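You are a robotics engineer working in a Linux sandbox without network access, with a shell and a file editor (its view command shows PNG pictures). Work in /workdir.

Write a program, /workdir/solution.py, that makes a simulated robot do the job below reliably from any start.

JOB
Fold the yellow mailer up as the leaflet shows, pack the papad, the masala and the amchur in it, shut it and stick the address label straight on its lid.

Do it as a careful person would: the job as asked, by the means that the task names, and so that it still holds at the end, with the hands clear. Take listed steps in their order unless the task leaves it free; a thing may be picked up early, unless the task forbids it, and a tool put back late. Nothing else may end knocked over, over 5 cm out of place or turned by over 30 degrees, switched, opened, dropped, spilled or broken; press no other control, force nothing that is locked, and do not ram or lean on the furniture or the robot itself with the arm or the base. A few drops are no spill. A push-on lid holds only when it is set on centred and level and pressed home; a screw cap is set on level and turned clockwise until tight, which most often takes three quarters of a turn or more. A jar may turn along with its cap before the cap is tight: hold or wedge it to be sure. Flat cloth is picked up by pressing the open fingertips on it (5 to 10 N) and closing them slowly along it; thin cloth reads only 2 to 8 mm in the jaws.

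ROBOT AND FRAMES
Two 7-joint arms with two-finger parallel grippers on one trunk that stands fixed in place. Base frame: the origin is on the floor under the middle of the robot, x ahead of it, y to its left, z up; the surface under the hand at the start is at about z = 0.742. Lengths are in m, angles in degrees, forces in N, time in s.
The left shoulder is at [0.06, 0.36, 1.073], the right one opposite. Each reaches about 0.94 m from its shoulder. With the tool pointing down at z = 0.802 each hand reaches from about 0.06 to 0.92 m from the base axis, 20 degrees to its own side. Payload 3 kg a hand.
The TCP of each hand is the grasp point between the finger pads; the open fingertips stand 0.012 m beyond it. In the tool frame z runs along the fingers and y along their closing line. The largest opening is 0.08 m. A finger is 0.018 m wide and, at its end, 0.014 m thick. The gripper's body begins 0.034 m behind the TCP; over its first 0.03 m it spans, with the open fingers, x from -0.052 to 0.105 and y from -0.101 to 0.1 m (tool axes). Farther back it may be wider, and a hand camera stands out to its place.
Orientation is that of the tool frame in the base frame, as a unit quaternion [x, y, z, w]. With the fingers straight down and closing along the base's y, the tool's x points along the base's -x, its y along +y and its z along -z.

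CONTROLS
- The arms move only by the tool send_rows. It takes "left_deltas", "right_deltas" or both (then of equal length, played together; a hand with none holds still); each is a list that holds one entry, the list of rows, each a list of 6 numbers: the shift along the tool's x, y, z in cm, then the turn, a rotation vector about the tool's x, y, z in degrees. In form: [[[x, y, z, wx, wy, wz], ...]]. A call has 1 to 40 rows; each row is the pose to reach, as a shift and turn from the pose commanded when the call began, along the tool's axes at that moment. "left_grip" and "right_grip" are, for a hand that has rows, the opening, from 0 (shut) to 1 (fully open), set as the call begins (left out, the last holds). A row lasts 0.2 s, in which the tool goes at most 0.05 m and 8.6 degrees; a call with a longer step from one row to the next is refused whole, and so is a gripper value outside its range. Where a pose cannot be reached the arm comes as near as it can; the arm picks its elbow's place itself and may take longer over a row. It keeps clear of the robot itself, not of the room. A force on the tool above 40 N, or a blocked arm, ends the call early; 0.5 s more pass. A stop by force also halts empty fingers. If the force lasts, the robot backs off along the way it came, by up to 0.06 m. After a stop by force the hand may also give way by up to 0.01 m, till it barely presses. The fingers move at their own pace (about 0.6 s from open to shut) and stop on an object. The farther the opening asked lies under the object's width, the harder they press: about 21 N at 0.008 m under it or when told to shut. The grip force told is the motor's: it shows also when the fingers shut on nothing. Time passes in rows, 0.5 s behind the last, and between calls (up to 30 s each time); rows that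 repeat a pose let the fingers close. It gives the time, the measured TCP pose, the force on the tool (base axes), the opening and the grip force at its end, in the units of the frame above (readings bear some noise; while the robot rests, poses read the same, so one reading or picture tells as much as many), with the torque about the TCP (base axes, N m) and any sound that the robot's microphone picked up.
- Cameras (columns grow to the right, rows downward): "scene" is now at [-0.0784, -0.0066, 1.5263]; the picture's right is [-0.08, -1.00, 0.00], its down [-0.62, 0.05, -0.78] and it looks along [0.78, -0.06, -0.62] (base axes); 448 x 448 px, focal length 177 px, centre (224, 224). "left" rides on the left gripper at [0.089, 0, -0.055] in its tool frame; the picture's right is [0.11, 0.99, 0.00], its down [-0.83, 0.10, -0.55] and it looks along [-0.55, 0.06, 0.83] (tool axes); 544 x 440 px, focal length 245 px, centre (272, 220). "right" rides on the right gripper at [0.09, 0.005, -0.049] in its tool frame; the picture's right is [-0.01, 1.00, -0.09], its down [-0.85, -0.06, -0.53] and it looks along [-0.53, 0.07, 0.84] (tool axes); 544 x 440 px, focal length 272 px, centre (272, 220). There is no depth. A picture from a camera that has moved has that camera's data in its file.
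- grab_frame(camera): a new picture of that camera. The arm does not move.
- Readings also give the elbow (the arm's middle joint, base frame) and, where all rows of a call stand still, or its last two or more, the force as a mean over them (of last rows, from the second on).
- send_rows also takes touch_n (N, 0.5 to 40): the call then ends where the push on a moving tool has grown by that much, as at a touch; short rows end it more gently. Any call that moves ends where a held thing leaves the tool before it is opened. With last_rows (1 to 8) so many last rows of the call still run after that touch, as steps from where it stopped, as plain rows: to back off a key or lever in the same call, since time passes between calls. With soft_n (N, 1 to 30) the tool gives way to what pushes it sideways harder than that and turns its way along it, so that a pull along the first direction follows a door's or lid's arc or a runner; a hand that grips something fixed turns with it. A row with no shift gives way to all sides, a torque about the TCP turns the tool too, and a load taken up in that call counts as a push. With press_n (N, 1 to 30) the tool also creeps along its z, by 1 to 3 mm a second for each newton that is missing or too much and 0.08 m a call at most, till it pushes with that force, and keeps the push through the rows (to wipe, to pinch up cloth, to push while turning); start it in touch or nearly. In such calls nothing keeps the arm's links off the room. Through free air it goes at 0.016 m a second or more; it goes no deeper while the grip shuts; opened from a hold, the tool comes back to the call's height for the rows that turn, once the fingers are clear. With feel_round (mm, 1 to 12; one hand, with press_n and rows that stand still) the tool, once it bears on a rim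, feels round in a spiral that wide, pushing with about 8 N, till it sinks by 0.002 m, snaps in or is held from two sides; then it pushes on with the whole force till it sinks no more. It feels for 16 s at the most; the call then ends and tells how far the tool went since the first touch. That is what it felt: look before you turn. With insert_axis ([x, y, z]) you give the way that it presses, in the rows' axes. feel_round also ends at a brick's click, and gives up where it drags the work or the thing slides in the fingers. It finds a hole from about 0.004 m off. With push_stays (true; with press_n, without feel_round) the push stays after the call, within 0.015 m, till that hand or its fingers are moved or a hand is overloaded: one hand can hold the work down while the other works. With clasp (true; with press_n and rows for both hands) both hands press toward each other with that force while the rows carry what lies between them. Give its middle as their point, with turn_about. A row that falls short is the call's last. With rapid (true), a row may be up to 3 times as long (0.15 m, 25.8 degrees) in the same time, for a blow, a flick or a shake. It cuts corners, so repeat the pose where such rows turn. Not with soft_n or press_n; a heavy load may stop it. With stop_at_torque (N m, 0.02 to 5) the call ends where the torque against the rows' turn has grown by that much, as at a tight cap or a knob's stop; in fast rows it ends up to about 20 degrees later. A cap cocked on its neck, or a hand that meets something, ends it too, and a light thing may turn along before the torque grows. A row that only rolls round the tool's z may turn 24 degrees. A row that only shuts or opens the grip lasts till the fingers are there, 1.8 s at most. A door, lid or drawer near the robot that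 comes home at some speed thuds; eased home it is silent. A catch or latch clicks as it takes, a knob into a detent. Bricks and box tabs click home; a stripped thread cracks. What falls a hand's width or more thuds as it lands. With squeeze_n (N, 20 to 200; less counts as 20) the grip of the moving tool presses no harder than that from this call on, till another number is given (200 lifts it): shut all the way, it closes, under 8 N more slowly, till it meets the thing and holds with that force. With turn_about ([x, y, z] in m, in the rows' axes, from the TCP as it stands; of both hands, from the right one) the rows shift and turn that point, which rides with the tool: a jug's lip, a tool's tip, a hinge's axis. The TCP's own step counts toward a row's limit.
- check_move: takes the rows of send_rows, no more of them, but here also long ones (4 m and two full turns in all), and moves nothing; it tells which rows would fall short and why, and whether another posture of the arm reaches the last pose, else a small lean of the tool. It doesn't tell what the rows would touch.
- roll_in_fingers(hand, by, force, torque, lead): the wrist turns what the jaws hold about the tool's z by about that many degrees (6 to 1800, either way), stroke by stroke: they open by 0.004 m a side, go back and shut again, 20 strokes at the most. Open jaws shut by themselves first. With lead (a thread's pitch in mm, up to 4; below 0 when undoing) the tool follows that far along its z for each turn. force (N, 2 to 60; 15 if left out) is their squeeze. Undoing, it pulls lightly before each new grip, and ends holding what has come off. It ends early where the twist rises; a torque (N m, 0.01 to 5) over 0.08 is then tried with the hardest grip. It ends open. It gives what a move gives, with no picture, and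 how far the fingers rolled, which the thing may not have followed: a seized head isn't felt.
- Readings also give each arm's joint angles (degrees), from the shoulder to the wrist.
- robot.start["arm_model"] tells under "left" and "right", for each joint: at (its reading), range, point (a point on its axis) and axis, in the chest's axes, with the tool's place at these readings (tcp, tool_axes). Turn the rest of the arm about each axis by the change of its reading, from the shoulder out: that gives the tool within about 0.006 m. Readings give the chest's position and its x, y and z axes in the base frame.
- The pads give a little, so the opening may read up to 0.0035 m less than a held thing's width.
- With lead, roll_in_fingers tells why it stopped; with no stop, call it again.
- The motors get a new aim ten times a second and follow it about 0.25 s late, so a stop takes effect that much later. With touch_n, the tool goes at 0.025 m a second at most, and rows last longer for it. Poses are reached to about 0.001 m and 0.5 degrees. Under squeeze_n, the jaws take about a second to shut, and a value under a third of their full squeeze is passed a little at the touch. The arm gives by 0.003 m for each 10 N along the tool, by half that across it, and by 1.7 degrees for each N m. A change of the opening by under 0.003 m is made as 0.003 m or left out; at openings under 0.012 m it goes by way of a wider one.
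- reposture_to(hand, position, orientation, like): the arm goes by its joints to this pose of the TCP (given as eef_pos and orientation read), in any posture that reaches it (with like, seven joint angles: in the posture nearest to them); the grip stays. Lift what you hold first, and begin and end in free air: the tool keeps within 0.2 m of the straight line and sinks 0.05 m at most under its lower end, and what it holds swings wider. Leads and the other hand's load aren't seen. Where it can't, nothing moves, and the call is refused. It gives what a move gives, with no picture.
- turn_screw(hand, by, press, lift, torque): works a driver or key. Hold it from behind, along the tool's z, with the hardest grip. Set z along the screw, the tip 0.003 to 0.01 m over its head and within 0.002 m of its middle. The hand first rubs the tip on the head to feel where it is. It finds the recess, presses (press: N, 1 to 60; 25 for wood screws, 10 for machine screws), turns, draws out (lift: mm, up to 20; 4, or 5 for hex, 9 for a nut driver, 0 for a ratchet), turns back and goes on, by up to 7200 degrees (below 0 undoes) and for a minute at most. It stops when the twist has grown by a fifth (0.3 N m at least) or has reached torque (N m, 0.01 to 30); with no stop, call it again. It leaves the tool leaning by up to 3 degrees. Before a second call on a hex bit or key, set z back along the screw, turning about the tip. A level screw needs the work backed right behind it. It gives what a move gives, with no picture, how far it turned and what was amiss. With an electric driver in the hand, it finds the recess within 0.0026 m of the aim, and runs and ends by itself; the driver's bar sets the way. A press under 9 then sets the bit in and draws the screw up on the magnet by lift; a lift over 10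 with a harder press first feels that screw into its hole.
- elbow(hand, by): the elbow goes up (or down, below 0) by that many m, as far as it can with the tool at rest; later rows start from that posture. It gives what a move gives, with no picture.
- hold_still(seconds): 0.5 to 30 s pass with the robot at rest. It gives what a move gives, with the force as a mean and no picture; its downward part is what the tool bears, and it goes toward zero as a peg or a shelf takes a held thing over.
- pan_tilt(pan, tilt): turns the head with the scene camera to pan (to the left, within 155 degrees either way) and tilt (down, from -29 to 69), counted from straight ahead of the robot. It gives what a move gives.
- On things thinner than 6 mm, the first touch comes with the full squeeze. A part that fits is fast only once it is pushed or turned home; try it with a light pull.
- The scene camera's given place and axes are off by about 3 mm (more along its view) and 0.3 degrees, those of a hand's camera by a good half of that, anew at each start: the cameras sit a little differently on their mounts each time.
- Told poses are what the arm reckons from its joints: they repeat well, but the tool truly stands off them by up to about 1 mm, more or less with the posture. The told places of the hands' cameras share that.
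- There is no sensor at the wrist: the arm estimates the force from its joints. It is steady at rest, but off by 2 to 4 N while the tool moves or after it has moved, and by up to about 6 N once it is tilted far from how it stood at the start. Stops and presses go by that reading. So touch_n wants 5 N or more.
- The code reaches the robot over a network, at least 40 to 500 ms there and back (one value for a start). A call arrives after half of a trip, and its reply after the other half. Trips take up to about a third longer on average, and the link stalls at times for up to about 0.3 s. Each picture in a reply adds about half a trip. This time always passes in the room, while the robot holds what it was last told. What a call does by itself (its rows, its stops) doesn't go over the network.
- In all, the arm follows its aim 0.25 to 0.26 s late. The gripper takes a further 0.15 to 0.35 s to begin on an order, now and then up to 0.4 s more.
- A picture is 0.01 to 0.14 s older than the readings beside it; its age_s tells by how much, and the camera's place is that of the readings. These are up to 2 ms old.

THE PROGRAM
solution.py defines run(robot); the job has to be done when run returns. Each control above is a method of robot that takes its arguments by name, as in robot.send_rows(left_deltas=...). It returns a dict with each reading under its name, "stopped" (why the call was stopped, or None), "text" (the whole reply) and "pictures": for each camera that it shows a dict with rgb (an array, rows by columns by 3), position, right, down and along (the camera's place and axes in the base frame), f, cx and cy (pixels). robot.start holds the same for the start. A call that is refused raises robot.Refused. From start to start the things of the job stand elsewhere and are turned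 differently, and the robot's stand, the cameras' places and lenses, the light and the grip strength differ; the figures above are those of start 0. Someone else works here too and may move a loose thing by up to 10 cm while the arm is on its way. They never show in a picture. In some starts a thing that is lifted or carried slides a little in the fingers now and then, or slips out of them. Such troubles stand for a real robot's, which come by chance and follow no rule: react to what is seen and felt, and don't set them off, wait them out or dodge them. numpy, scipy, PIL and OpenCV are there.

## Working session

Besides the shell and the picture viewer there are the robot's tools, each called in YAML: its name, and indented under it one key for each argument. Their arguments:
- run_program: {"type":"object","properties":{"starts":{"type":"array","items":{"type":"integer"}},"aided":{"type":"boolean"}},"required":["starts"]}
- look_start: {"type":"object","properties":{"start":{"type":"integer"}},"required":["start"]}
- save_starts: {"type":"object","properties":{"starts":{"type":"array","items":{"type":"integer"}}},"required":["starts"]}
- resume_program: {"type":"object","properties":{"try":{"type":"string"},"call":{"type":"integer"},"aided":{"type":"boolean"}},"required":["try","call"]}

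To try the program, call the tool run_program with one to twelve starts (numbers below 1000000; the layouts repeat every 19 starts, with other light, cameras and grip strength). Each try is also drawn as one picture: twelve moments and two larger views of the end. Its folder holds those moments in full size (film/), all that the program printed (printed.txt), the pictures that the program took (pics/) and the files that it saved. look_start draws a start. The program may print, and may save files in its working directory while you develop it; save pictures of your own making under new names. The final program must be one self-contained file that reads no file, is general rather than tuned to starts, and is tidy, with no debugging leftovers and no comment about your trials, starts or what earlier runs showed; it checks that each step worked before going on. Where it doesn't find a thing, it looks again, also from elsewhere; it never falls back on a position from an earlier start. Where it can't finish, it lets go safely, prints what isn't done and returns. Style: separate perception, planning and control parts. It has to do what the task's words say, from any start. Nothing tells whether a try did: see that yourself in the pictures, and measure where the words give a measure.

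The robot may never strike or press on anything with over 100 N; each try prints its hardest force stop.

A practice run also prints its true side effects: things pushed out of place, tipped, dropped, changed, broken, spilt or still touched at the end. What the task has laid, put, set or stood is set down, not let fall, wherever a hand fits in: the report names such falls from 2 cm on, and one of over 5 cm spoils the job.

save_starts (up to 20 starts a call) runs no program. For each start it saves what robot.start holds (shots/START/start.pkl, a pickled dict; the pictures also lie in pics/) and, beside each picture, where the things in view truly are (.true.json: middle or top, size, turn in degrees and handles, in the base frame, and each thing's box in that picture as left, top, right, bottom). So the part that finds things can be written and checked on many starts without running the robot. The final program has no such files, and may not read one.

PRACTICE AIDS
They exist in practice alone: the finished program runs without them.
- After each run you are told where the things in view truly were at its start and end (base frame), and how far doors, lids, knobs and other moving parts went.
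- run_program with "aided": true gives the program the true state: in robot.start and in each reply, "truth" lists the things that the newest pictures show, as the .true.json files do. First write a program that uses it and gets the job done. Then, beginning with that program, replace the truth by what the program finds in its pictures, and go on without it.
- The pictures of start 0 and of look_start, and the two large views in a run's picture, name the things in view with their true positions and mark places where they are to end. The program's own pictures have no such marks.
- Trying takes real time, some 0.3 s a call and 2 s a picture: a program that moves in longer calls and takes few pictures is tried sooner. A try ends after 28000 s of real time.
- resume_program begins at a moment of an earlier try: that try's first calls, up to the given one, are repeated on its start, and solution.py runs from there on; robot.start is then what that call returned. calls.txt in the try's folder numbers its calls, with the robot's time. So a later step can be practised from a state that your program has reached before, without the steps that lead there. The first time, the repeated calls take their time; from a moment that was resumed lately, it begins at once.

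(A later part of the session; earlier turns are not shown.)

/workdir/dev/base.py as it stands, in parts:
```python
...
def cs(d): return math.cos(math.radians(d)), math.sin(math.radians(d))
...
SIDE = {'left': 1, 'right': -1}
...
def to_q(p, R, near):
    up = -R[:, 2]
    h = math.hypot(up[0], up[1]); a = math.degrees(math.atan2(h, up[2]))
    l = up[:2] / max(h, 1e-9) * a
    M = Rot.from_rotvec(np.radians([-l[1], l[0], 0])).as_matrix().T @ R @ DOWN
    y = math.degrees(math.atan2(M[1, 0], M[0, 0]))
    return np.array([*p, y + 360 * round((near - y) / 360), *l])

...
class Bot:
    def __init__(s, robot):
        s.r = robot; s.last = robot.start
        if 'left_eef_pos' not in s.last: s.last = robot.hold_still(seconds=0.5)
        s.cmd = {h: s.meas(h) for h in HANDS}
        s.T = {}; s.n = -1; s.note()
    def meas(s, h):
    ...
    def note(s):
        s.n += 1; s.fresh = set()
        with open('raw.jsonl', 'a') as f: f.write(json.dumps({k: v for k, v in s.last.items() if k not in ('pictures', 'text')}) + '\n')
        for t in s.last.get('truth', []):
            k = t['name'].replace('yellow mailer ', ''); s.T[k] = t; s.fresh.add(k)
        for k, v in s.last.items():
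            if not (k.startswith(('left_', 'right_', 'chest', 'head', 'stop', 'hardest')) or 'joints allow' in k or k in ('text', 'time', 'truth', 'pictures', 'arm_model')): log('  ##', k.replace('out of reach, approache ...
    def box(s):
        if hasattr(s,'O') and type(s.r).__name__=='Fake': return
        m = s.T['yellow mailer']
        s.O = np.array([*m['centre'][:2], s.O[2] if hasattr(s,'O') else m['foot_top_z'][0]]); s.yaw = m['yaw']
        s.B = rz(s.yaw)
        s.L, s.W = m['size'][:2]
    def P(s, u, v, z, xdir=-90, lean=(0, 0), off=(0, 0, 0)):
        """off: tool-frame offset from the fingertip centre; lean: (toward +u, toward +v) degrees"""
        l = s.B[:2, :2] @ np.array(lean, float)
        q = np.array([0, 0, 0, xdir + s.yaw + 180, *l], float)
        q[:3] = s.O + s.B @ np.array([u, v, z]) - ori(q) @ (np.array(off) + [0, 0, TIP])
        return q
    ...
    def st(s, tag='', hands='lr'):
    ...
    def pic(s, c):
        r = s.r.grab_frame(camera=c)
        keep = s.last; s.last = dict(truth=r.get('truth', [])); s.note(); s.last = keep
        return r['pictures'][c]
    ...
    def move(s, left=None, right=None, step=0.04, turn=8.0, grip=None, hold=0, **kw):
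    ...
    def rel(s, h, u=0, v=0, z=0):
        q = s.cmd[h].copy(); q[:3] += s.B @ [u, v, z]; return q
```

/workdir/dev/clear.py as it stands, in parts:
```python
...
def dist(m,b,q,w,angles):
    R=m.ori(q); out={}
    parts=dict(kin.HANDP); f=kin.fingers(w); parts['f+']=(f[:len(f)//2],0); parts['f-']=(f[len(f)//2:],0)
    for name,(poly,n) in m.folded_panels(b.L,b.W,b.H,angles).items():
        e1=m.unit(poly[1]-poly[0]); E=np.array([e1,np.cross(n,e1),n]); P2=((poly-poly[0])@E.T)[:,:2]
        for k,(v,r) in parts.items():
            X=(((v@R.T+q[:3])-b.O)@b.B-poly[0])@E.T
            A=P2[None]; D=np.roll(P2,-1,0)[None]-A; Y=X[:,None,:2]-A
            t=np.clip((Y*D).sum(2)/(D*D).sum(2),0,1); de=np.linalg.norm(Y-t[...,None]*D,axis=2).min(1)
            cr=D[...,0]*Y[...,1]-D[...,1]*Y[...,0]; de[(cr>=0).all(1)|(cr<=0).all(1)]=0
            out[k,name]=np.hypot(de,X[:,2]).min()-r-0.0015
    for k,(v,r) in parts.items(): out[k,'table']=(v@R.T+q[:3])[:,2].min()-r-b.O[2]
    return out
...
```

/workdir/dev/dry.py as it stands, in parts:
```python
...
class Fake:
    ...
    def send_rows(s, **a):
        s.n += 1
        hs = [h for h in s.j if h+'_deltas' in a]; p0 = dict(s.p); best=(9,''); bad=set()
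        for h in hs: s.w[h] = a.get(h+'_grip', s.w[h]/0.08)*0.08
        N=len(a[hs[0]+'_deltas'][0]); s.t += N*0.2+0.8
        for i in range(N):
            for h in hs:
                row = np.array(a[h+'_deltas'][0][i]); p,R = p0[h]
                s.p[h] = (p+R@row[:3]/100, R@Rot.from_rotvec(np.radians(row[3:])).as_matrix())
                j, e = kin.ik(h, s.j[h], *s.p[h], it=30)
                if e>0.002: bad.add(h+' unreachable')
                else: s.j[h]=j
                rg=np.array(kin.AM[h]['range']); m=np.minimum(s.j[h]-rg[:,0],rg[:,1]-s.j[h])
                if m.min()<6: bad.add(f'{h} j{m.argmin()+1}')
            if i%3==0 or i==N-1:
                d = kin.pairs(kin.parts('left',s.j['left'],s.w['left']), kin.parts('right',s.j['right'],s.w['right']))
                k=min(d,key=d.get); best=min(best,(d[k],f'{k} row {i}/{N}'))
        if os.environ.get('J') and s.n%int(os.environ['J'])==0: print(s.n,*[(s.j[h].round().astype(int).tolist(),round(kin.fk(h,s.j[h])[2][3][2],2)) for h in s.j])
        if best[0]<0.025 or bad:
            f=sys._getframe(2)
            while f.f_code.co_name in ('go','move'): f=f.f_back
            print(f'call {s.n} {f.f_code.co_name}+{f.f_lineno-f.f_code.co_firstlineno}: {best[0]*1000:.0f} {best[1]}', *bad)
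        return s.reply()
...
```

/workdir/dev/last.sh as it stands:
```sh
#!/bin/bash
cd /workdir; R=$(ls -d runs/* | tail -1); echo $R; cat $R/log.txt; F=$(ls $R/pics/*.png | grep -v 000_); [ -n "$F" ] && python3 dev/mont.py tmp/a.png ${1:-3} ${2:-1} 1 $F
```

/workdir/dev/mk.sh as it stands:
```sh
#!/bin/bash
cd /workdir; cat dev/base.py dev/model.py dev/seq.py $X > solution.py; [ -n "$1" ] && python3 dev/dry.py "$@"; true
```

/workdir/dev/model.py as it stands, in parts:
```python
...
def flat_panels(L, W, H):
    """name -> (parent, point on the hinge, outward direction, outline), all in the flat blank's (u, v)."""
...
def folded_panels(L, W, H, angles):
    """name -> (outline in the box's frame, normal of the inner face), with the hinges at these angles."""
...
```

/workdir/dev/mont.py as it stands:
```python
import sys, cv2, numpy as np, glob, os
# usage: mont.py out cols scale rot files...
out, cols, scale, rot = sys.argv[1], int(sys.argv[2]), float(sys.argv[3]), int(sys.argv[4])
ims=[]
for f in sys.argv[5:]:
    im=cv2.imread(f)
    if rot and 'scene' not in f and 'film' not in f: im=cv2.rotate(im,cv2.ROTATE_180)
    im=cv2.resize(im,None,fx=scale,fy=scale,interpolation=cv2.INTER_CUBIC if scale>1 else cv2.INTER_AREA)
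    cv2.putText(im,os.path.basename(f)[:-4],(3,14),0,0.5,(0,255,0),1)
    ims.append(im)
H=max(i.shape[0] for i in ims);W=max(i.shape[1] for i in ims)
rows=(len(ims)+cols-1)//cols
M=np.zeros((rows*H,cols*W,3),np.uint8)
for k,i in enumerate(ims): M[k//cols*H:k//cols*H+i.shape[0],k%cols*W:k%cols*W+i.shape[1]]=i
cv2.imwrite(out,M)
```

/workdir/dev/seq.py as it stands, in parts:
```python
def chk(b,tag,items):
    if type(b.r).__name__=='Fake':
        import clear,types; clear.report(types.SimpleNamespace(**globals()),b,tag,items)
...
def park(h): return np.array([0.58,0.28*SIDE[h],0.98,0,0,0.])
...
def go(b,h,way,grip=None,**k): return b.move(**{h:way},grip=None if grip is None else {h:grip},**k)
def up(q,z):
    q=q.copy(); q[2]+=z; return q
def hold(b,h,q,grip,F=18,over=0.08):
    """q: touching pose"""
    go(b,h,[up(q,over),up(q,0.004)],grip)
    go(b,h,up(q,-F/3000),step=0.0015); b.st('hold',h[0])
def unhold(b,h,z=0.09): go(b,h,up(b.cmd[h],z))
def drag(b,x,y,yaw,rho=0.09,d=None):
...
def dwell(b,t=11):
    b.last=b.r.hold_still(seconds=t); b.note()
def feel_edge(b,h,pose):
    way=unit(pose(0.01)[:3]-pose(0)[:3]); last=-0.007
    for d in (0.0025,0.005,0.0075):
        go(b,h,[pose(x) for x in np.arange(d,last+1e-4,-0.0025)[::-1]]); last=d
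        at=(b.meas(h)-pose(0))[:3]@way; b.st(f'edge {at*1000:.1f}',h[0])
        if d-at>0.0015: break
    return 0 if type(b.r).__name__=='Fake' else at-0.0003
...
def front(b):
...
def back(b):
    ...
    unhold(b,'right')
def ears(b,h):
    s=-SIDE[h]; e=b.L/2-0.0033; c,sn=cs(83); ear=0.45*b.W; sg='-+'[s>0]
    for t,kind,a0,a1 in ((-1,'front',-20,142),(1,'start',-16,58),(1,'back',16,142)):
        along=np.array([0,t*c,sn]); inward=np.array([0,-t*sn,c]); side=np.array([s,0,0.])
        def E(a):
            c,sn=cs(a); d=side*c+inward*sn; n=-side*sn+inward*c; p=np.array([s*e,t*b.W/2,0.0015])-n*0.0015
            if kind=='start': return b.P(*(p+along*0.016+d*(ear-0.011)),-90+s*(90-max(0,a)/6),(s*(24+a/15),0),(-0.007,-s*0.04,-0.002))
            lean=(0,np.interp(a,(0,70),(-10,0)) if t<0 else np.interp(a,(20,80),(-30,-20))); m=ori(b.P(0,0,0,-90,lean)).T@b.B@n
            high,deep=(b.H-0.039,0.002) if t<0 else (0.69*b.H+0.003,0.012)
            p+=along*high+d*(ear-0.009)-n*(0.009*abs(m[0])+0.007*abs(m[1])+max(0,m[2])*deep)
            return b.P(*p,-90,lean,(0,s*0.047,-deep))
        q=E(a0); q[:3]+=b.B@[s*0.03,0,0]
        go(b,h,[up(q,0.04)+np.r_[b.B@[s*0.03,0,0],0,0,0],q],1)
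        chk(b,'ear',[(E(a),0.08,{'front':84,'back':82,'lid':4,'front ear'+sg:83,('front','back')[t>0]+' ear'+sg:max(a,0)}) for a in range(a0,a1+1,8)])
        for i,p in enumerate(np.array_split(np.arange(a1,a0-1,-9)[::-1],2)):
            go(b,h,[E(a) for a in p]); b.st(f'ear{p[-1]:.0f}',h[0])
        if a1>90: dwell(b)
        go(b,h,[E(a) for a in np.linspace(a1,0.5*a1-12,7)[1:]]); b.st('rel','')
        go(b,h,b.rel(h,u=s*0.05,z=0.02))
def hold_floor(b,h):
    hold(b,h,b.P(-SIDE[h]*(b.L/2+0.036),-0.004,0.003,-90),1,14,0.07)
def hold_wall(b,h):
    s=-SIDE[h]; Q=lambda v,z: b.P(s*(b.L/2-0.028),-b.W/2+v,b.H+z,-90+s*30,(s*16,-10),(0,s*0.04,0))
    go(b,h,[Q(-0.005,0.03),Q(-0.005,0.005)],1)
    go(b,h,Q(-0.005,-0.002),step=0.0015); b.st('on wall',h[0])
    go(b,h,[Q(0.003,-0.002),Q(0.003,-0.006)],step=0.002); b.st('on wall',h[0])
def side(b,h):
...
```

resume_program:
  try: "runs/033_start3"
  call: 48
  aided: true

```text
start 3: the program ran to its end; ended at 336 s after 59 calls; force stops 0; side effects: none; picture: runs/034_start3/film.png
truly, at the start (base frame, m): yellow mailer middle [0.543, 0.049, 0.739], turned -89.0 degrees; papad middle [0.458, 0.416, 0.747], turned 4.0 degrees; yellow mailer inside top [0.547, 0.049, 0.74], turned -89.0 degrees; masala middle [0.639, 0.458, 0.747], turned 0.0 degrees; amchur middle [0.612, 0.359, 0.747], turned 178.0 degrees; address label middle [0.703, -0.347, 0.813], turned -51.0 degrees; yellow mailer right inner wall middle [0.546, -0.129, 0.739], turned to -0.0 degrees (shut 90.0, open 0.0); yellow mailer right wall top middle [0.546, -0.098, 0.739], turned to -0.0 degrees (shut 90.0, open 0.0); yellow mailer right outer wall middle [0.545, -0.067, 0.739], turned to -0.0 degrees (shut 90.0, open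 0.0); yellow mailer right back ear middle [0.624, -0.058, 0.739], turned to 0.0 degrees (shut 90.0, open 0.0); yellow mailer right front ear middle [0.466, -0.06, 0.739], turned to -0.0 degrees (shut 90.0, open 0.0); yellow mailer right lid wing middle [0.705, -0.046, 0.739], turned to 0.0 degrees (shut 90.0, open 0.0); yellow mailer back wall middle [0.624, 0.05, 0.739], turned to -0.0 degrees (shut 90.0, open 0.0); yellow mailer front wall middle [0.463, 0.048, 0.739], turned to 0.0 degrees (shut 90.0, open 0.0); yellow mailer lid middle [0.703, 0.052, 0.739], turned to -0.0 degrees (shut 90.0, open 0.0); label feeder middle [0.738, -0.319, 0.775], turned -51.0 degrees
truly, at the end (base frame, m): yellow mailer middle [0.599, -0.027, 0.739], turned -88.0 degrees; papad middle [0.458, 0.416, 0.747], turned 4.0 degrees; yellow mailer inside top [0.604, -0.027, 0.74], turned -88.0 degrees; masala middle [0.639, 0.458, 0.747], turned 0.0 degrees; amchur middle [0.612, 0.359, 0.747], turned 178.0 degrees; address label middle [0.703, -0.347, 0.813], turned -51.0 degrees; yellow mailer left front ear middle [0.54, 0.079, 0.765], turned to 2.4 degrees (shut 90.0, open 0.0); yellow mailer left outer wall middle [0.596, 0.09, 0.739], turned to 0.6 degrees (shut 90.0, open 0.0); yellow mailer front wall middle [0.543, -0.029, 0.766], turned to 82.6 degrees (shut 90.0, open 0.0); yellow mailer right front ear middle [0.552, -0.136, 0.766], turned to 14.1 degrees (shut 90.0, open 0.0); yellow mailer left wall top middle [0.595, 0.121, 0.74], turned to -0.0 degrees (shut 90.0, open 0.0); yellow mailer left back ear middle [0.657, 0.083, 0.764], turned to -1.2 degrees (shut 90.0, open 0.0); yellow mailer right outer wall middle [0.603, -0.143, 0.739], turned to 0.0 degrees (shut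 90.0, open 0.0); yellow mailer left inner wall middle [0.594, 0.151, 0.74], turned to 0.1 degrees (shut 90.0, open 0.0); yellow mailer back wall middle [0.661, -0.025, 0.766], turned to 72.5 degrees (shut 90.0, open 0.0); yellow mailer right back ear middle [0.664, -0.133, 0.764], turned to -1.2 degrees (shut 90.0, open 0.0)
truly, parts that move: yellow mailer right inner wall turns from 90 (shut) to 0 (open) degrees: -0 at the start, -0 to 2.2 on the way, 1.1 at the end; yellow mailer right wall top turns from 90 (shut) to 0 (open) degrees: -0 at the start, -0.1 to 2.6 on the way, 1 at the end; yellow mailer right outer wall turns from 90 (shut) to 0 (open) degrees: -0 at the start, -6.9 to 0.1 on the way, 0 at the end; yellow mailer right back ear turns from 90 (shut) to 0 (open) degrees: 0 at the start, -6.7 to 0 on the way, -1.2 at the end; yellow mailer right front ear turns from 90 (shut) to 0 (open) degrees: -0 at the start, -8.8 to 34.2 on the way, 14.1 at the end; yellow mailer right lid wing turns from 90 (shut) to 0 (open) degrees: 0 at the start, 0 to 0 on the way, 0 at the end; yellow mailer back wall turns from 90 (shut) to 0 (open) degrees: -0 at the start, -0 to 81.7 on the way, 72.5 at the end; yellow mailer front wall turns from 90 (shut) to 0 (open) degrees: 0 at the start, 0 to 139 on the way, 82.6 at the end
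```

```bash
cd /workdir && dev/last.sh 3 0.8 2>/dev/null | sed 's/ [a-z]*?//g'
```

```text
runs/034_start3
[3] hold l:-125.3,-4.6,2.9 F-2.4,-3.4,10.9 w80 M0,0,1 y0 t0 | b=76 f=82
[5] ear61 r:163.6,-28.1,20.4 F8.4,-3.5,3.1 w79 M-2,9,4 y3 t2 | lo=2 rfe=34 ri=2 ro=-7 rt=3
[6] ear142 r:109.3,-21.3,20.6 F0.4,0.3,0.3 w80 M-20,29,1 y12 t0 | f=92 rfe=14
[8] rel M-20,29,1 y12 t0 | f=83 rfe=14
[11] ear22 r:122.8,2.0,15.5 F0.1,0.5,3.4 w80 M-20,29,1 y12 t0 | f=83 rfe=14
[12] ear58 r:105.1,-15.8,19.4 F1.1,-0.6,3.0 w80 M-20,29,1 y12 t0 | f=83 rfe=14
[13] rel M-20,29,1 y12 t0 | rfe=14
[16] ear79 r:149.5,25.8,36.4 F-0.1,-0.5,1.5 w80 M-20,29,1 y12 t0 | rfe=14
[17] ear142 r:111.5,25.4,36.6 F-0.5,-1.0,2.2 w80 M-20,29,1 y12 t0 | rfe=14
[19] rel M-20,29,1 y12 t0 | f=83 rfe=14
[25] on wall r:93.7,-36.9,50.4 F1.2,-0.5,8.5 w80 M0,0,1 y0 t0 | f=83 rfe=14
[26] on wall r:93.6,-28.5,50.4 F-0.1,-0.7,16.1 w80 M0,0,1 y0 t0 | f=91 rfe=14
[28] ear61 l:-162.2,-27.7,20.0 F0.7,-2.6,2.0 w80 M11,14,1 y-10 t0 | f=89 lfe=9 rfe=14
[29] ear142 l:-110.1,-21.3,20.3 F-0.1,0.2,-0.4 w80 M51,27,1 y-14 t0 | b=72 f=84 lfe=2 rfe=14
[31] rel M51,28,1 y-15 t0 | b=72 f=83 lfe=2 rfe=14
[34] ear22 l:-123.5,2.1,15.5 F-0.1,-0.4,0.2 w80 M51,28,1 y-15 t0 | b=72 f=83 lfe=2 rfe=14
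[35] ear58 l:-105.4,-16.8,19.0 F1.3,2.6,-1.1 w80 M51,28,1 y-15 t0 | b=72 f=83 lfe=2 rfe=14
[36] rel M51,28,1 y-15 t0 | b=72 f=83 lfe=2 rfe=14
[39] ear79 l:-150.5,26.2,36.2 F-1.8,-0.5,0.0 w80 M51,28,1 y-15 t0 | b=72 f=83 lfe=2 rfe=14
[40] ear142 l:-111.8,24.7,36.3 F-0.4,-1.2,1.6 w80 M51,28,1 y-15 t0 | f=83 lfe=2 rfe=14
[42] rel M51,28,1 y-15 t0 | b=72 f=83 lfe=2 rfe=14
[44] touch l:-248.1,-22.1,0.3 F-0.4,-1.6,5.2 w44 M0,0,1 y0 t0 | b=72 f=83 rfe=14
[45] edge 2.5 l:-238.6,-22.2,0.4 F-0.6,-1.3,1.5 w44 M1,-0,1 y1 t0 | b=72 f=83 lfe=2 rfe=14
[46] edge 5.0 l:-236.1,-21.8,0.4 F0.0,0.5,1.2 w44 M4,-0,1 y1 t0 | b=72 f=83 lfe=2 rfe=14
[47] edge 7.6 l:-233.4,-22.8,0.4 F-0.3,0.7,0.8 w44 M6,1,1 y1 t0 | b=72 f=83 lfe=2 rfe=14
[48] p72 l:-196.3,-21.8,44.0 F0.7,-0.1,0.6 w44 r:56.7,-44.1,44.1 F0.1,0.3,2.7 w80 M9,1,1 y1 t0 | b=72 f=83 lfe=2 rfe=14
[49] lo45 l:-147.3,-22.5,81.0 F-0.8,1.8,-0.3 w44 M9,1,1 y1 t0 | f=83 lfe=2 rfe=14
[50] lo90 l:-77.1,-22.9,77.4 F1.4,0.3,0.8 w44 M9,1,1 y1 t0 | b=72 f=83 lfe=2 rfe=14
[51] be90 l:-70.1,-21.9,63.4 F-0.4,0.1,0.5 w44 M9,1,1 y1 t0 | b=72 f=83 lfe=2 rfe=14
[52] be115 l:-67.8,-22.1,49.3 F-3.0,0.4,1.9 w44 M9,1,1 y1 t0 | f=83 lfe=2 rfe=14
[53] be140 l:-69.2,-22.6,29.4 F-3.5,-0.5,2.1 w44 M9,1,1 y1 t0 | b=72 f=83 lfe=2 rfe=14
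[55] w0.028 l:-69.8,-22.1,25.2 F-3.3,-0.5,2.1 w28 M9,1,1 y1 t0 | b=72 f=83 lfe=2 rfe=14
[56] w0.016 l:-75.7,-22.2,23.2 F-0.3,0.4,-0.5 w16 M9,1,1 y1 t0 | b=72 f=83 lfe=2 rfe=14
[57] w0 l:-77.7,-22.8,23.2 F-0.2,0.3,-0.5 w0 M9,1,1 y1 t0 | b=72 f=83 lfe=2 rfe=14
[59] open l:-77.7,-22.7,23.2 F-0.1,0.3,-0.6 w32 M9,1,1 y1 t0 | b=72 f=83 lfe=2 rfe=14
```

```bash
cd /workdir && python3 dev/mont.py tmp/a.png 2 1.0 1 runs/004_start0/pics/0{31,34}_right.png runs/004_start0/pics/0{44,46}_left.png; ls -t tmp | head -40
```

```text
a.png
dry
opt_ear3.py
opt_ear2.py
opt_ear.py
k.py
g.py
bd.pkl
b.png
ov1.png
ov0.png
```

View /workdir/tmp/a.png

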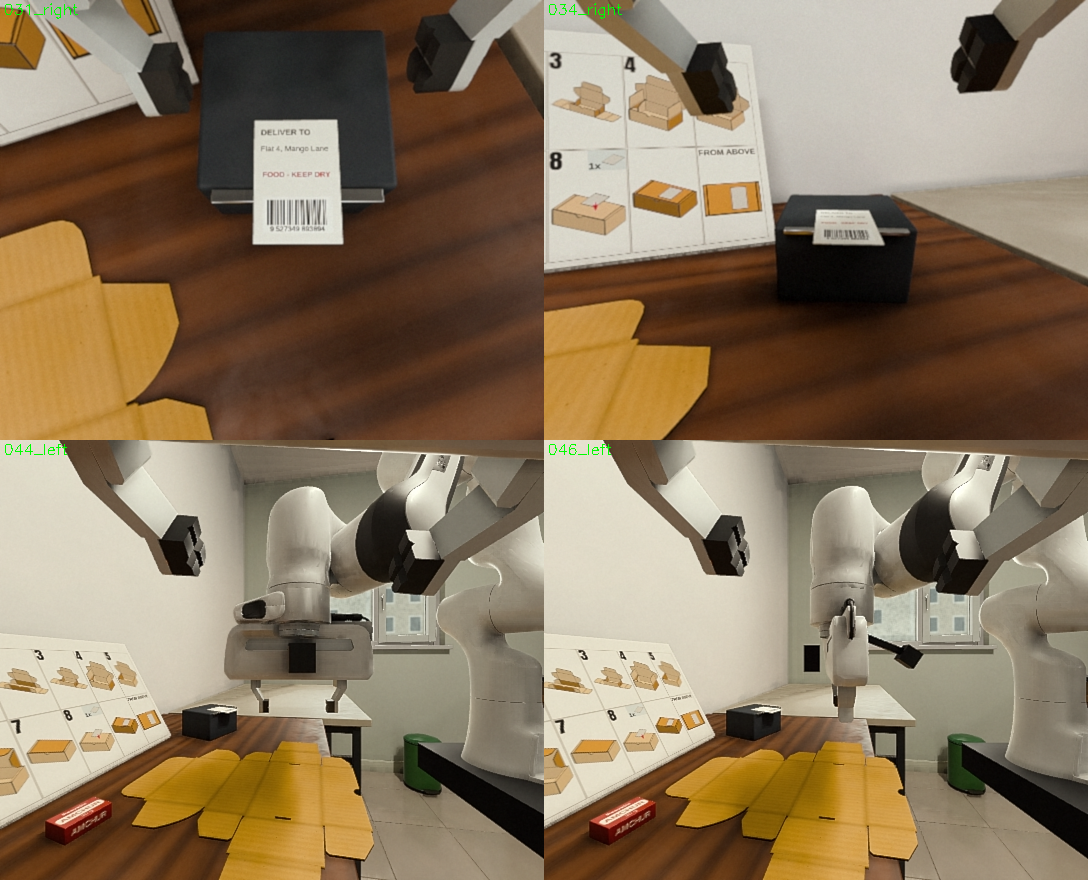

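```bash
cd /workdir && python3 - <<'EOF'
s=open('dev/seq.py').read()
new='''def ears(b,h):
    s=-SIDE[h]; ear=0.45*b.W; sg='-+'[s>0]
    for t,wall in ((-1,'front'),(1,'back')):
        e=b.L/2-0.0033
        def E(a,bite=None):
            c,sn=cs(np.interp(a,(0,15),(82.5,87))); along=np.array([0,t*c,sn]); inward=np.array([0,-t*sn,c]); side=np.array([s,0,0.])
            c,sn=cs(a); d=side*c+inward*sn; n=-side*sn+inward*c; ov=0.011
            if bite is None: bite=np.interp(a,(12,30,60,120),(0.0023,0.0016,0.001,0))
            p=np.array([s*(e-bite),t*b.W/2,0.0015])-n*0.0015+along*(0.69*b.H-0.016)+(d*ear-inward*ov if a<90 else d*(ear-ov))
            return b.P(*p,-90,(0,0 if t<0 else np.interp(a,(10,60),(-30,-20))),(-t*0.009,s*0.054,-0.002))
        q=E(0,-0.03)
        go(b,h,[up(E(0,-0.055),0.03),E(0,-0.007)],1)
        e-=feel_edge(b,h,lambda d: E(0,d))
        b.A[wall+' ear'+sg]=None
        chk(b,'ear',[(E(a),0.08,{**b.A,wall+' ear'+sg:a}) for a in range(0,141,7)])
        for p in ((4,10,17,25),(34,43,52,61),(70,80,90,100,110,120,130,138)):
            go(b,h,[E(a) for a in p]); b.st(f'ear{p[-1]:.0f}',h[0])
        dwell(b,5); b.st('held',h[0])
        go(b,h,[E(a) for a in range(126,65,-12)]); b.st('rel','')
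        b.A[wall+' ear'+sg]=80
        go(b,h,b.rel(h,u=s*0.07,z=0.01))
'''
s=s[:s.index('def ears(')]+new+s[s.index('def hold_floor'):]
s=s.replace("-0.004,0.003,-90),1,14,0.07)","-0.008,0.003,-90),1,25,0.07)\ndef hold_panel(b,h):\n    hold(b,h,b.P(-SIDE[h]*(b.L/2+0.070),-0.008,0.003,-90),0.8,25,0.07)")
open('dev/seq.py','w').write(s)
s=open('dev/base.py').read()
s=s.replace("s.T = {}; s.n = -1; s.note()","s.T = {}; s.n = -1; s.A = {}; s.note()\n        if type(robot).__name__=='Fake': robot.bot = s; robot.env = globals()")
open('dev/base.py','w').write(s)
s=open('dev/dry.py').read()
s=s.replace("""            if i%3==0 or i==N-1:
""","""            if hasattr(getattr(s,'bot',None),'H') and (i%2==0 or i==N-1):
                import clear,types; m=types.SimpleNamespace(**s.env); b=s.bot
                for h in hs:
                    for k,d in clear.dist(m,b,m.to_q(*s.p[h],0),s.w[h],b.A).items():
                        if d<0.004 and (k[0][0]!='f' or k[1] in ('lid','flap','wing+','wing-','back')) and d<near.get((h[0],)+k,(1,))[0]: near[(h[0],)+k]=(d,i)
            if i%3==0 or i==N-1:
""").replace("bad=set()","bad=set(); near={}").replace("        if best[0]<0.025 or bad:","        bad|={f\"{'/'.join(k)} {d*1000:.0f}@{i};\" for k,(d,i) in near.items()}\n        if best[0]<0.018 or bad:")
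open('dev/dry.py','w').write(s)
s=open('dev/clear.py').read()
s=s.replace("    for name,(poly,n) in m.folded_panels(b.L,b.W,b.H,angles).items():\n","""    skip={k for k,a in angles.items() if a is None}
    for k,v in m.flat_panels(b.L,b.W,b.H).items():
        if v[0] in skip: skip.add(k)
    for name,(poly,n) in m.folded_panels(b.L,b.W,b.H,{k:a or 0 for k,a in angles.items()}).items():
        if name in skip: continue
""")
open('dev/clear.py','w').write(s)
EOF
cat > dev/x.py <<'EOF'
def run(robot):
    b = Bot(robot); b.box(); b.H=0.056; b.O[2]=0.7377; P=b.P; b.A=dict(front=82,back=82,lid=4)
    b.move(left=b.rel('left',u=-0.07),right=b.rel('right',u=0.07))
    b.move(left=P(-0.24,0,0.1),right=P(0.24,0,0.1),grip=dict(left=1,right=1))
    go(b,'left',P(-0.2,-0.01,0.08))
    hold_floor(b,'left'); b.box()
    ears(b,'right'); hold_panel(b,'right'); unhold(b,'left',0.07); go(b,'left',P(-0.24,-0.01,0.08)); b.box()
    ears(b,'left'); b.pic('scene'); b.st('end','')
EOF
X=dev/x.py dev/mk.sh 3 runs/033_start3 48
```

```text
ear 21 f+/front ear+ -1@5
ear 21 f+/back ear+ -1@5; body/wing+ 7@0; f+/front ear+ 1@12; body/front ear+ 8@13
call 24 hold+2: 83 ('body', 'body') row 9/10 r/body/front ear+ 2@9;
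call 25 hold+3: 83 ('body', 'body') row 8/9 r/body/front ear+ -8@8; r/body/back ear+ -1@8;
ear 21 f-/front ear- -1@5
ear 21 f-/back ear- -1@5; body/wing- 7@0; f-/front ear- 1@12; body/front ear- 8@13
time 104 calls 45
```

resume_program:
  try: "runs/033_start3"
  call: 48
  aided: true

```text
start 3: the program ran to its end; ended at 262 s after 42 calls; force stops 0; side effects: parcel right side is still touched; parcel right inner is still touched; parcel right front ear is still touched; picture: runs/035_start3/film.png
truly, at the start (base frame, m): yellow mailer middle [0.543, 0.049, 0.739], turned -89.0 degrees; papad middle [0.458, 0.416, 0.747], turned 4.0 degrees; yellow mailer inside top [0.547, 0.049, 0.74], turned -89.0 degrees; masala middle [0.639, 0.458, 0.747], turned 0.0 degrees; amchur middle [0.612, 0.359, 0.747], turned 178.0 degrees; address label middle [0.703, -0.347, 0.813], turned -51.0 degrees; yellow mailer right inner wall middle [0.546, -0.129, 0.739], turned to -0.0 degrees (shut 90.0, open 0.0); yellow mailer right wall top middle [0.546, -0.098, 0.739], turned to -0.0 degrees (shut 90.0, open 0.0); yellow mailer right outer wall middle [0.545, -0.067, 0.739], turned to -0.0 degrees (shut 90.0, open 0.0); yellow mailer right back ear middle [0.624, -0.058, 0.739], turned to 0.0 degrees (shut 90.0, open 0.0); yellow mailer right front ear middle [0.466, -0.06, 0.739], turned to -0.0 degrees (shut 90.0, open 0.0); yellow mailer right lid wing middle [0.705, -0.046, 0.739], turned to 0.0 degrees (shut 90.0, open 0.0); yellow mailer back wall middle [0.624, 0.05, 0.739], turned to -0.0 degrees (shut 90.0, open 0.0); yellow mailer front wall middle [0.463, 0.048, 0.739], turned to 0.0 degrees (shut 90.0, open 0.0); yellow mailer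 lid middle [0.703, 0.052, 0.739], turned to -0.0 degrees (shut 90.0, open 0.0); label feeder middle [0.738, -0.319, 0.775], turned -51.0 degrees
truly, at the end (base frame, m): yellow mailer middle [0.532, 0.002, 0.739], turned -86.0 degrees; papad middle [0.458, 0.416, 0.747], turned 4.0 degrees; yellow mailer inside top [0.536, 0.002, 0.74], turned -86.0 degrees; masala middle [0.639, 0.458, 0.747], turned 0.0 degrees; yellow mailer right wall top middle [0.542, -0.146, 0.739], turned to 0.1 degrees (shut 90.0, open 0.0); yellow mailer right inner wall middle [0.544, -0.176, 0.739], turned to -0.1 degrees (shut 90.0, open 0.0); yellow mailer right outer wall middle [0.54, -0.115, 0.739], turned to -0.0 degrees (shut 90.0, open 0.0); yellow mailer left inner wall middle [0.519, 0.179, 0.739], turned to 0.1 degrees (shut 90.0, open 0.0); yellow mailer right front ear middle [0.505, -0.09, 0.767], turned to 78.4 degrees (shut 90.0, open 0.0); yellow mailer left wall top middle [0.521, 0.149, 0.739], turned to -0.1 degrees (shut 90.0, open 0.0); yellow mailer left outer wall middle [0.523, 0.118, 0.739], turned to 0.0 degrees (shut 90.0, open 0.0); yellow mailer right lid wing middle [0.615, -0.09, 0.843], turned to 0.0 degrees (shut 90.0, open 0.0); yellow mailer left back ear middle [0.563, 0.094, 0.77], turned to 77.2 degrees (shut 90.0, open 0.0); yellow mailer left front ear middle [0.492, 0.089, 0.767], turned to 77.9 degrees (shut 90.0, open 0.0); yellow mailer left lid wing middle [0.601, 0.104, 0.844], turned to 1.4 degrees (shut 90.0, open 0.0); yellow mailer front wall middle [0.476, -0.002, 0.766], turned to 84.4 degrees (shut 90.0, open 0.0)
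truly, parts that move: yellow mailer right inner wall turns from 90 (shut) to 0 (open) degrees: -0 at the start, -0.1 to -0 on the way, -0.1 at the end; yellow mailer right wall top turns from 90 (shut) to 0 (open) degrees: -0 at the start, -0 to 0.1 on the way, 0.1 at the end; yellow mailer right outer wall turns from 90 (shut) to 0 (open) degrees: -0 at the start, -0 to -0 on the way, -0 at the end; yellow mailer right back ear turns from 90 (shut) to 0 (open) degrees: 0 at the start, -2 to 133.1 on the way, 77.3 at the end; yellow mailer right front ear turns from 90 (shut) to 0 (open) degrees: -0 at the start, -1.1 to 135.8 on the way, 78.4 at the end; yellow mailer right lid wing turns from 90 (shut) to 0 (open) degrees: 0 at the start, 0 to 0 on the way, 0 at the end; yellow mailer back wall turns from 90 (shut) to 0 (open) degrees: -0 at the start, -0 to 76.5 on the way, 75.6 at the end; yellow mailer front wall turns from 90 (shut) to 0 (open) degrees: 0 at the start, 0 to 84.9 on the way, 84.4 at the end
```

```bash
cd /workdir && dev/last.sh 3 0.8 2>/dev/null | sed 's/ [a-z]*?//g'
```

```text
runs/035_start3
[5] hold l:-124.5,-8.4,2.8 F-4.2,-8.0,20.9 w80 M0,1,1 y0 t0 | b=76 f=82
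[7] edge 0.2 r:186.7,-60.3,21.1 F8.8,-0.1,3.4 w79 M0,0,1 y0 t0 | f=82
[8] ear25 r:181.8,-36.8,23.9 F4.1,1.0,4.0 w79 M0,0,1 y-1 t0 | f=82 rfe=27
[9] ear61 r:163.0,-15.0,25.5 F3.0,2.2,4.8 w80 M0,0,1 y-1 t0 | rfe=62
[10] ear138 r:113.1,-19.4,24.0 F2.4,1.4,2.5 w80 M0,0,1 y-1 t0 | f=83 rfe=136
[11] held r:113.3,-19.2,24.1 F2.1,1.9,2.7 w80 M0,0,1 y-1 t0 | f=83 rfe=135
[12] rel M0,0,1 y-1 t0 | rfe=79
[15] edge -0.7 r:187.7,61.6,16.3 F8.5,-0.5,3.4 w79 M0,0,1 y0 t0 | rbe=-2 rfe=79
[16] ear25 r:183.2,39.4,20.9 F5.8,-0.3,5.7 w79 M0,0,1 y0 t0 | rbe=25 rfe=79
[17] ear61 r:164.3,15.6,22.1 F2.8,-0.3,6.1 w80 M0,0,1 y0 t0 | rbe=60 rfe=79
[18] ear138 r:114.0,20.9,21.0 F0.8,-0.7,2.2 w80 M0,1,1 y0 t0 | b=76 rbe=133 rfe=79
[19] held r:114.2,20.9,21.0 F0.7,-0.2,2.0 w80 M0,1,1 y0 t0 | b=75 rbe=133 rfe=79
[20] rel M0,1,1 y0 t0 | rbe=77 rfe=79
[23] hold r:157.8,-7.3,2.3 F3.3,-0.7,18.9 w64 M0,1,1 y0 t0 | f=83 rbe=77 rfe=79
[27] edge -0.9 l:-187.8,-60.7,20.6 F-7.5,-0.3,0.6 w79 M-0,-1,1 y0 t0 | f=83 rbe=77 rfe=79
[28] ear25 l:-182.6,-38.3,23.6 F-0.8,-0.3,1.4 w80 M1,-1,1 y0 t0 | lfe=25 rbe=77 rfe=79
[29] ear61 l:-164.8,-15.2,24.2 F-2.3,1.3,1.7 w80 M1,-1,1 y0 t0 | lfe=58 rbe=77 rfe=79
[30] ear138 l:-114.2,-20.4,23.5 F0.0,0.5,0.7 w80 M1,-1,1 y0 t0 | f=85 lfe=137 rbe=77 rfe=79
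[31] held l:-114.4,-20.5,23.7 F-0.3,0.2,0.5 w80 M1,-1,1 y0 t0 | f=85 lfe=136 rbe=77 rfe=79
[32] rel M1,-1,1 y0 t0 | lfe=79 rbe=77 rfe=78
[35] edge 0.4 l:-186.5,61.2,15.8 F-4.0,-1.1,2.0 w80 M1,-1,1 y0 t0 | lbe=-2 lfe=79 rbe=77 rfe=78
[36] ear25 l:-182.5,39.4,19.8 F-4.4,-0.3,4.4 w80 M1,-1,1 y0 t0 | lbe=24 lfe=79 rbe=77 rfe=78
[37] ear61 l:-162.7,15.4,22.2 F-1.8,-2.3,3.0 w80 M1,-1,1 y0 t0 | lbe=61 lfe=79 rbe=77 rfe=78
[38] ear138 l:-112.9,20.1,21.1 F-0.4,-2.0,1.6 w80 M0,0,1 y0 t0 | b=76 lbe=133 lfe=79 rbe=77 rfe=78
[39] held l:-113.0,20.2,21.1 F-0.4,-1.9,1.5 w80 M0,0,1 y0 t0 | b=76 lbe=133 lfe=79 rbe=77 rfe=78
[40] rel M0,0,1 y0 t0 | lbe=77 lfe=78 rbe=77 rfe=78
[42] end M0,0,1 y0 t0 | lbe=77 lfe=78 rbe=77 rfe=78
```

```bash
cd /workdir && python3 - <<'EOF'
s=open('dev/seq.py').read()
s=s.replace("b.P(-SIDE[h]*(b.L/2+0.070),-0.008,0.003,-90),0.8,25,0.07)","b.P(-SIDE[h]*(b.L/2+0.086),0,0.003,-90-SIDE[h]*70),0.8,25,0.07)")
s=s[:s.index('def run(')]+'''def run(robot):
    b = Bot(robot); b.box(); b.H=0.056; b.O[2]=0.7377; P=b.P
    b.move(left=park('left'),right=park('right'))
    drag(b,0.51,0.03,-50); go(b,'right',park('right'))
    b.A['front']=None; front(b); b.A.update(front=82,back=None); back(b); b.A.update(back=82,lid=4)
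    go(b,'left',b.P(-0.2,0,0.1))
    drag(b,0.55,0.0,-92,0.175,0)
    go(b,'left',P(-0.2,-0.01,0.08)); go(b,'right',P(0.24,-0.03,0.08))
    hold_floor(b,'left'); b.box()
    ears(b,'right'); hold_panel(b,'right'); unhold(b,'left',0.07); go(b,'left',P(-0.24,-0.01,0.08)); b.box()
    ears(b,'left'); sides(b)
def sides(b):
    unhold(b,'right',0.1); b.box(); hold_wall(b,'right'); b.box(); b.A.update({'outer-':None,'front':90})
    side(b,'left')
'''
open('dev/seq.py','w').write(s)
EOF
X= dev/mk.sh 3 | grep -v "^ear\|^side"
```

```text
call 3 drag+4: 97 ('box', 'box') row 3/5 l/f+/back 4@4;
call 4 drag+4: 97 ('box', 'box') row 3/5 l/f+/back 1@2;
call 5 drag+8: 97 ('box', 'box') row 3/13 l/f-/back -1@0; l/f-/lid 0@0; l/f+/lid -1@0; l/f+/back -1@0;
call 48 drag+8: 267 ('box', 'box') row 0/24 r/box/wing+ -1@0; r/belly/wing+ -15@0; r/box/lid -1@0; r/l7/wing+ -25@2; r/pilot/wing+ -12@10; r/body/back ear+ -3@0; r/body/wing+ -10@2; r/pilot/lid 2@2;
time 306 calls 111
```

run_program:
  starts: [3]
  aided: true

```text
start 3: the program ran to its end; ended at 298 s after 106 calls; force stops 0; side effects: parcel front is still touched; parcel left inner is still touched; picture: runs/036_start3/film.png
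truly, at the start (base frame, m): yellow mailer middle [0.543, 0.049, 0.739], turned -89.0 degrees; papad middle [0.458, 0.416, 0.747], turned 4.0 degrees; yellow mailer inside top [0.547, 0.049, 0.74], turned -89.0 degrees; masala middle [0.639, 0.458, 0.747], turned 0.0 degrees; amchur middle [0.612, 0.359, 0.747], turned 178.0 degrees; address label middle [0.703, -0.347, 0.813], turned -51.0 degrees; yellow mailer right inner wall middle [0.546, -0.129, 0.739], turned to -0.0 degrees (shut 90.0, open 0.0); yellow mailer right wall top middle [0.546, -0.098, 0.739], turned to -0.0 degrees (shut 90.0, open 0.0); yellow mailer right outer wall middle [0.545, -0.067, 0.739], turned to -0.0 degrees (shut 90.0, open 0.0); yellow mailer right back ear middle [0.624, -0.058, 0.739], turned to 0.0 degrees (shut 90.0, open 0.0); yellow mailer right front ear middle [0.466, -0.06, 0.739], turned to -0.0 degrees (shut 90.0, open 0.0); yellow mailer right lid wing middle [0.705, -0.046, 0.739], turned to 0.0 degrees (shut 90.0, open 0.0); yellow mailer back wall middle [0.624, 0.05, 0.739], turned to -0.0 degrees (shut 90.0, open 0.0); yellow mailer front wall middle [0.463, 0.048, 0.739], turned to 0.0 degrees (shut 90.0, open 0.0); yellow mailer lid middle [0.703, 0.052, 0.739], turned to -0.0 degrees (shut 90.0, open 0.0); label feeder middle [0.738, -0.319, 0.775], turned -51.0 degrees
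truly, at the end (base frame, m): yellow mailer middle [0.547, 0.004, 0.739], turned -86.0 degrees; papad middle [0.458, 0.416, 0.747], turned 4.0 degrees; yellow mailer inside top [0.552, 0.004, 0.74], turned -86.0 degrees; masala middle [0.639, 0.458, 0.747], turned 0.0 degrees; amchur middle [0.612, 0.359, 0.747], turned 178.0 degrees; yellow mailer left front ear middle [0.51, 0.087, 0.766], turned to 89.5 degrees (shut 90.0, open 0.0); yellow mailer left outer wall middle [0.541, 0.092, 0.767], turned to 90.0 degrees (shut 90.0, open 0.0); yellow mailer left inner wall middle [0.542, 0.078, 0.775], turned to 119.8 degrees (shut 90.0, open 0.0); yellow mailer left wall top middle [0.541, 0.09, 0.797], turned to 38.4 degrees (shut 90.0, open 0.0); yellow mailer right front ear middle [0.523, -0.088, 0.766], turned to 79.4 degrees (shut 90.0, open 0.0); yellow mailer right outer wall middle [0.556, -0.112, 0.739], turned to 0.0 degrees (shut 90.0, open 0.0); yellow mailer right back ear middle [0.591, -0.084, 0.77], turned to 77.0 degrees (shut 90.0, open 0.0); yellow mailer right wall top middle [0.558, -0.143, 0.739], turned to -0.1 degrees (shut 90.0, open 0.0); yellow mailer front wall middle [0.494, 0.0, 0.766], turned to 87.8 degrees (shut 90.0, open 0.0); yellow mailer right inner wall middle [0.56, -0.174, 0.739], turned to 0.1 degrees (shut 90.0, open 0.0); yellow mailer right lid wing middle [0.63, -0.088, 0.844], turned to 0.0 degrees (shut 90.0, open 0.0)
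truly, parts that move: yellow mailer right inner wall turns from 90 (shut) to 0 (open) degrees: -0 at the start, -0 to 0.6 on the way, 0.1 at the end; yellow mailer right wall top turns from 90 (shut) to 0 (open) degrees: -0 at the start, -0.2 to 0.2 on the way, -0.1 at the end; yellow mailer right outer wall turns from 90 (shut) to 0 (open) degrees: -0 at the start, -1.1 to 0.1 on the way, 0 at the end; yellow mailer right back ear turns from 90 (shut) to 0 (open) degrees: 0 at the start, -6.7 to 132.9 on the way, 77 at the end; yellow mailer right front ear turns from 90 (shut) to 0 (open) degrees: -0 at the start, -8.5 to 137.1 on the way, 79.4 at the end; yellow mailer right lid wing turns from 90 (shut) to 0 (open) degrees: 0 at the start, 0 to 0 on the way, 0 at the end; yellow mailer back wall turns from 90 (shut) to 0 (open) degrees: -0 at the start, -0 to 81.6 on the way, 76.3 at the end; yellow mailer front wall turns from 90 (shut) to 0 (open) degrees: 0 at the start, 0 to 138.8 on the way, 87.8 at the end
```

```bash
cd /workdir && dev/last.sh 2 1 2>/dev/null | sed 's/ [a-z]*?//g' | grep -v "ear[0-9]\|held" | tail -n +16
```

```text
[32] off M0,0,1 y0 t0 | b=8 f=82
[33] back l:-95.7,117.3,118.9 F2.8,3.3,0.9 w80 r:50.1,-11.7,2.7 F1.8,-3.1,13.0 w80 M0,0,1 y1 t0 | b=79 f=82 llw=4 l=10
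[34] rel M0,0,1 y1 t0 | b=34 f=82
[37] hold r:173.4,-0.3,3.7 F-0.0,-4.7,13.0 w68 M0,0,1 y0 t0 |
[39] over l:-95.5,-6.5,55.6 F2.3,1.7,1.0 w80 r:173.3,0.2,3.7 F0.2,-3.0,12.7 w68 M0,-1,1 y0 t0 | lbe=-7 llw=11 rbe=-7
[40] rel M0,-1,1 y0 t0 | l=5
[41]  M0,-1,1 y0 t0 | b=82 f=82
[47] dragged l:-176.6,-0.2,4.4 F-0.7,-5.0,7.9 w7 r:175.0,0.2,3.8 F2.8,1.1,9.7 w7 M-2,-5,1 y6 t0 |
[52] hold l:-125.1,-7.8,2.6 F-3.6,-7.1,20.2 w80 M0,0,1 y0 t0 | b=76 f=82
[54] edge -0.0 r:186.9,-59.5,21.1 F8.3,0.5,0.4 w79 M0,0,1 y0 t0 |
[59] rel M0,0,1 y0 t0 | rfe=80
[62] edge -0.6 r:187.6,61.8,16.9 F8.6,1.2,3.8 w79 M0,0,1 y0 t0 | rbe=-2
[67] rel M0,1,1 y0 t0 | rbe=77 rfe=80
[70] hold r:174.8,-0.3,2.4 F4.0,-3.8,19.6 w64 M0,1,1 y0 t0 | rbe=77 rfe=80
[74] edge -1.0 l:-187.9,-59.8,20.2 F-9.2,0.4,2.5 w79 M-0,-1,1 y0 t0 | rbe=77 rfe=79
[79] rel M-0,-1,1 y1 t0 | lfe=77 rbe=77 rfe=79
[82] edge -0.1 l:-187.1,61.2,15.9 F-5.6,-1.7,1.5 w80 M0,0,1 y0 t0 | rbe=77 rfe=79
[87] rel M0,1,1 y0 t0 | lbe=76 lfe=76 rbe=77 rfe=79
[91] on wall r:93.9,-37.6,50.7 F1.1,-2.0,6.4 w80 M0,0,1 y0 t0 | f=80 rbe=77 rfe=79
[92] on wall r:93.5,-28.7,51.1 F4.1,-1.9,19.0 w80 M0,0,1 y0 t0 | f=88 rbe=77 rfe=79
[93] touch l:-248.0,-21.9,0.2 F1.6,-1.9,4.0 w44 M0,0,1 y0 t0 | f=88 rbe=77 rfe=79
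[94] edge 0.9 l:-240.2,-22.4,0.6 F-2.7,0.7,-0.5 w44 M0,0,1 y0 t0 | f=88 rbe=77 rfe=79
[95] p72 l:-204.5,-21.7,43.8 F-2.1,0.9,1.3 w44 r:93.5,-28.8,51.0 F3.2,-2.0,18.6 w80 M0,0,1 y0 t0 | f=88 li=52 lt=20 rbe=77 rfe=79
[96] lo45 l:-154.8,-22.3,80.9 F-1.8,1.0,-0.2 w44 M0,0,1 y0 t0 | f=88 lfe=83 li=46 lo=44 lt=19 rbe=77 rfe=79
[97] lo90 l:-84.8,-21.5,77.6 F-0.5,1.5,3.2 w44 M0,1,1 y0 t0 | lbe=89 lfe=89 li=46 lo=89 lt=18 rbe=77 rfe=79
[98] be90 l:-77.2,-21.6,64.3 F-3.2,1.4,2.9 w44 M0,1,1 y0 t0 | f=88 lbe=91 lfe=90 li=66 lo=90 lt=25 rbe=77 rfe=79
[99] be115 l:-73.2,-21.9,49.3 F0.6,0.8,2.7 w44 M0,1,1 y0 t0 | f=88 lbe=91 lfe=90 li=89 lo=90 lt=25 rbe=77 rfe=79
[100] be140 l:-76.1,-22.0,28.8 F1.8,0.5,1.6 w44 M0,1,1 y0 t0 | f=88 lbe=89 lfe=89 li=116 lo=89 lt=24 rbe=77 rfe=79
[102] w0.028 l:-76.2,-21.9,25.3 F3.5,0.8,4.2 w28 M-1,1,1 y0 t0 | f=88 lbe=90 lfe=90 li=125 lo=90 lt=25 rbe=77 rfe=79
[103] w0.016 l:-81.5,-21.9,24.9 F3.7,0.1,4.0 w18 M-2,0,1 y0 t0 | f=88 lbe=90 lfe=90 li=123 lo=90 lt=40 rbe=77 rfe=79
[104] w0 l:-85.3,-21.9,23.8 F0.9,-1.1,2.4 w10 M-2,0,1 y0 t0 | f=88 lbe=90 lfe=90 li=124 lo=91 lt=52 rbe=77 rfe=79
[106] open l:-84.5,-21.6,23.7 F3.8,1.8,3.5 w32 M-2,0,1 y0 t0 | f=88 lbe=90 lfe=90 li=120 lo=90 lt=38 rbe=77 rfe=79
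```

View /workdir/tmp/a.png

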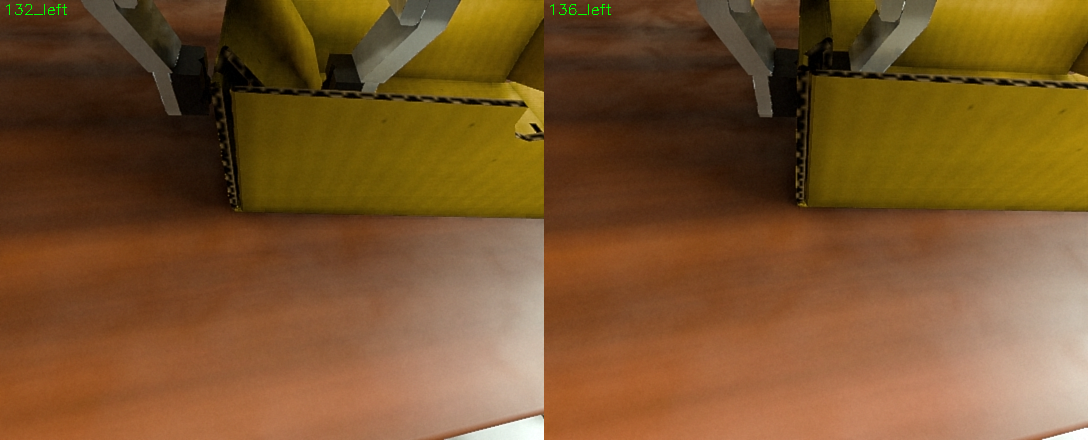

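```bash
cd /workdir && python3 - <<'EOF'
import json,numpy as np
rs=[json.loads(l) for l in open('runs/036_start3/raw.jsonl')]
for i in range(39,54):
    r=rs[i]; T={t['name'].replace('yellow mailer ',''):t for t in r['truth']}
    o=[]
    for k in ('left back ear','right back ear','left lid wing','right lid wing'):
        if k in T: a=T[k]['axis']; o.append((k[0]+k[-3],round(np.degrees(np.arctan2(abs(a[2]),np.hypot(a[0],a[1]))),1).item()))
    print(i,r['time'],o,{k:T[k]['now'] for k in ('back wall','lid') if k in T})
EOF
```

```text
39 136.9 [('le', 40.6), ('re', 40.6), ('li', 25.6)] {}
40 143.1 [('le', 81.7), ('re', 81.7), ('li', 86.3), ('ri', 86.3)] {'lid': 4.7}
41 144.8 [('le', 81.7), ('re', 81.7), ('li', 86.3), ('ri', 86.3)] {'back wall': 81.6}
42 146.8 [('le', 81.7), ('re', 81.7), ('li', 86.3), ('ri', 86.3)] {'lid': 4.7}
43 150.6 [('le', 81.7), ('re', 81.7), ('li', 86.3), ('ri', 86.3)] {}
44 154.1 [('le', 81.7), ('re', 81.7), ('li', 86.3), ('ri', 86.3)] {}
45 155.9 [('le', 81.7), ('re', 81.7)] {}
46 157.6 [('le', 81.7), ('re', 81.7)] {}
47 162.6 [('le', 76.1), ('re', 76.1)] {}
48 164.6 [('le', 76.1), ('li', 80.2), ('ri', 80.2)] {}
49 168.2 [('re', 76.1), ('ri', 80.2)] {}
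50 171.4 [('le', 76.1), ('li', 80.2)] {}
51 174.1 [('le', 76.1), ('li', 80.2)] {'back wall': 76.3}
52 176.7 [('le', 76.1), ('li', 80.2)] {'back wall': 76.3}
53 179.1 [('le', 76.1), ('li', 80.2)] {}
```

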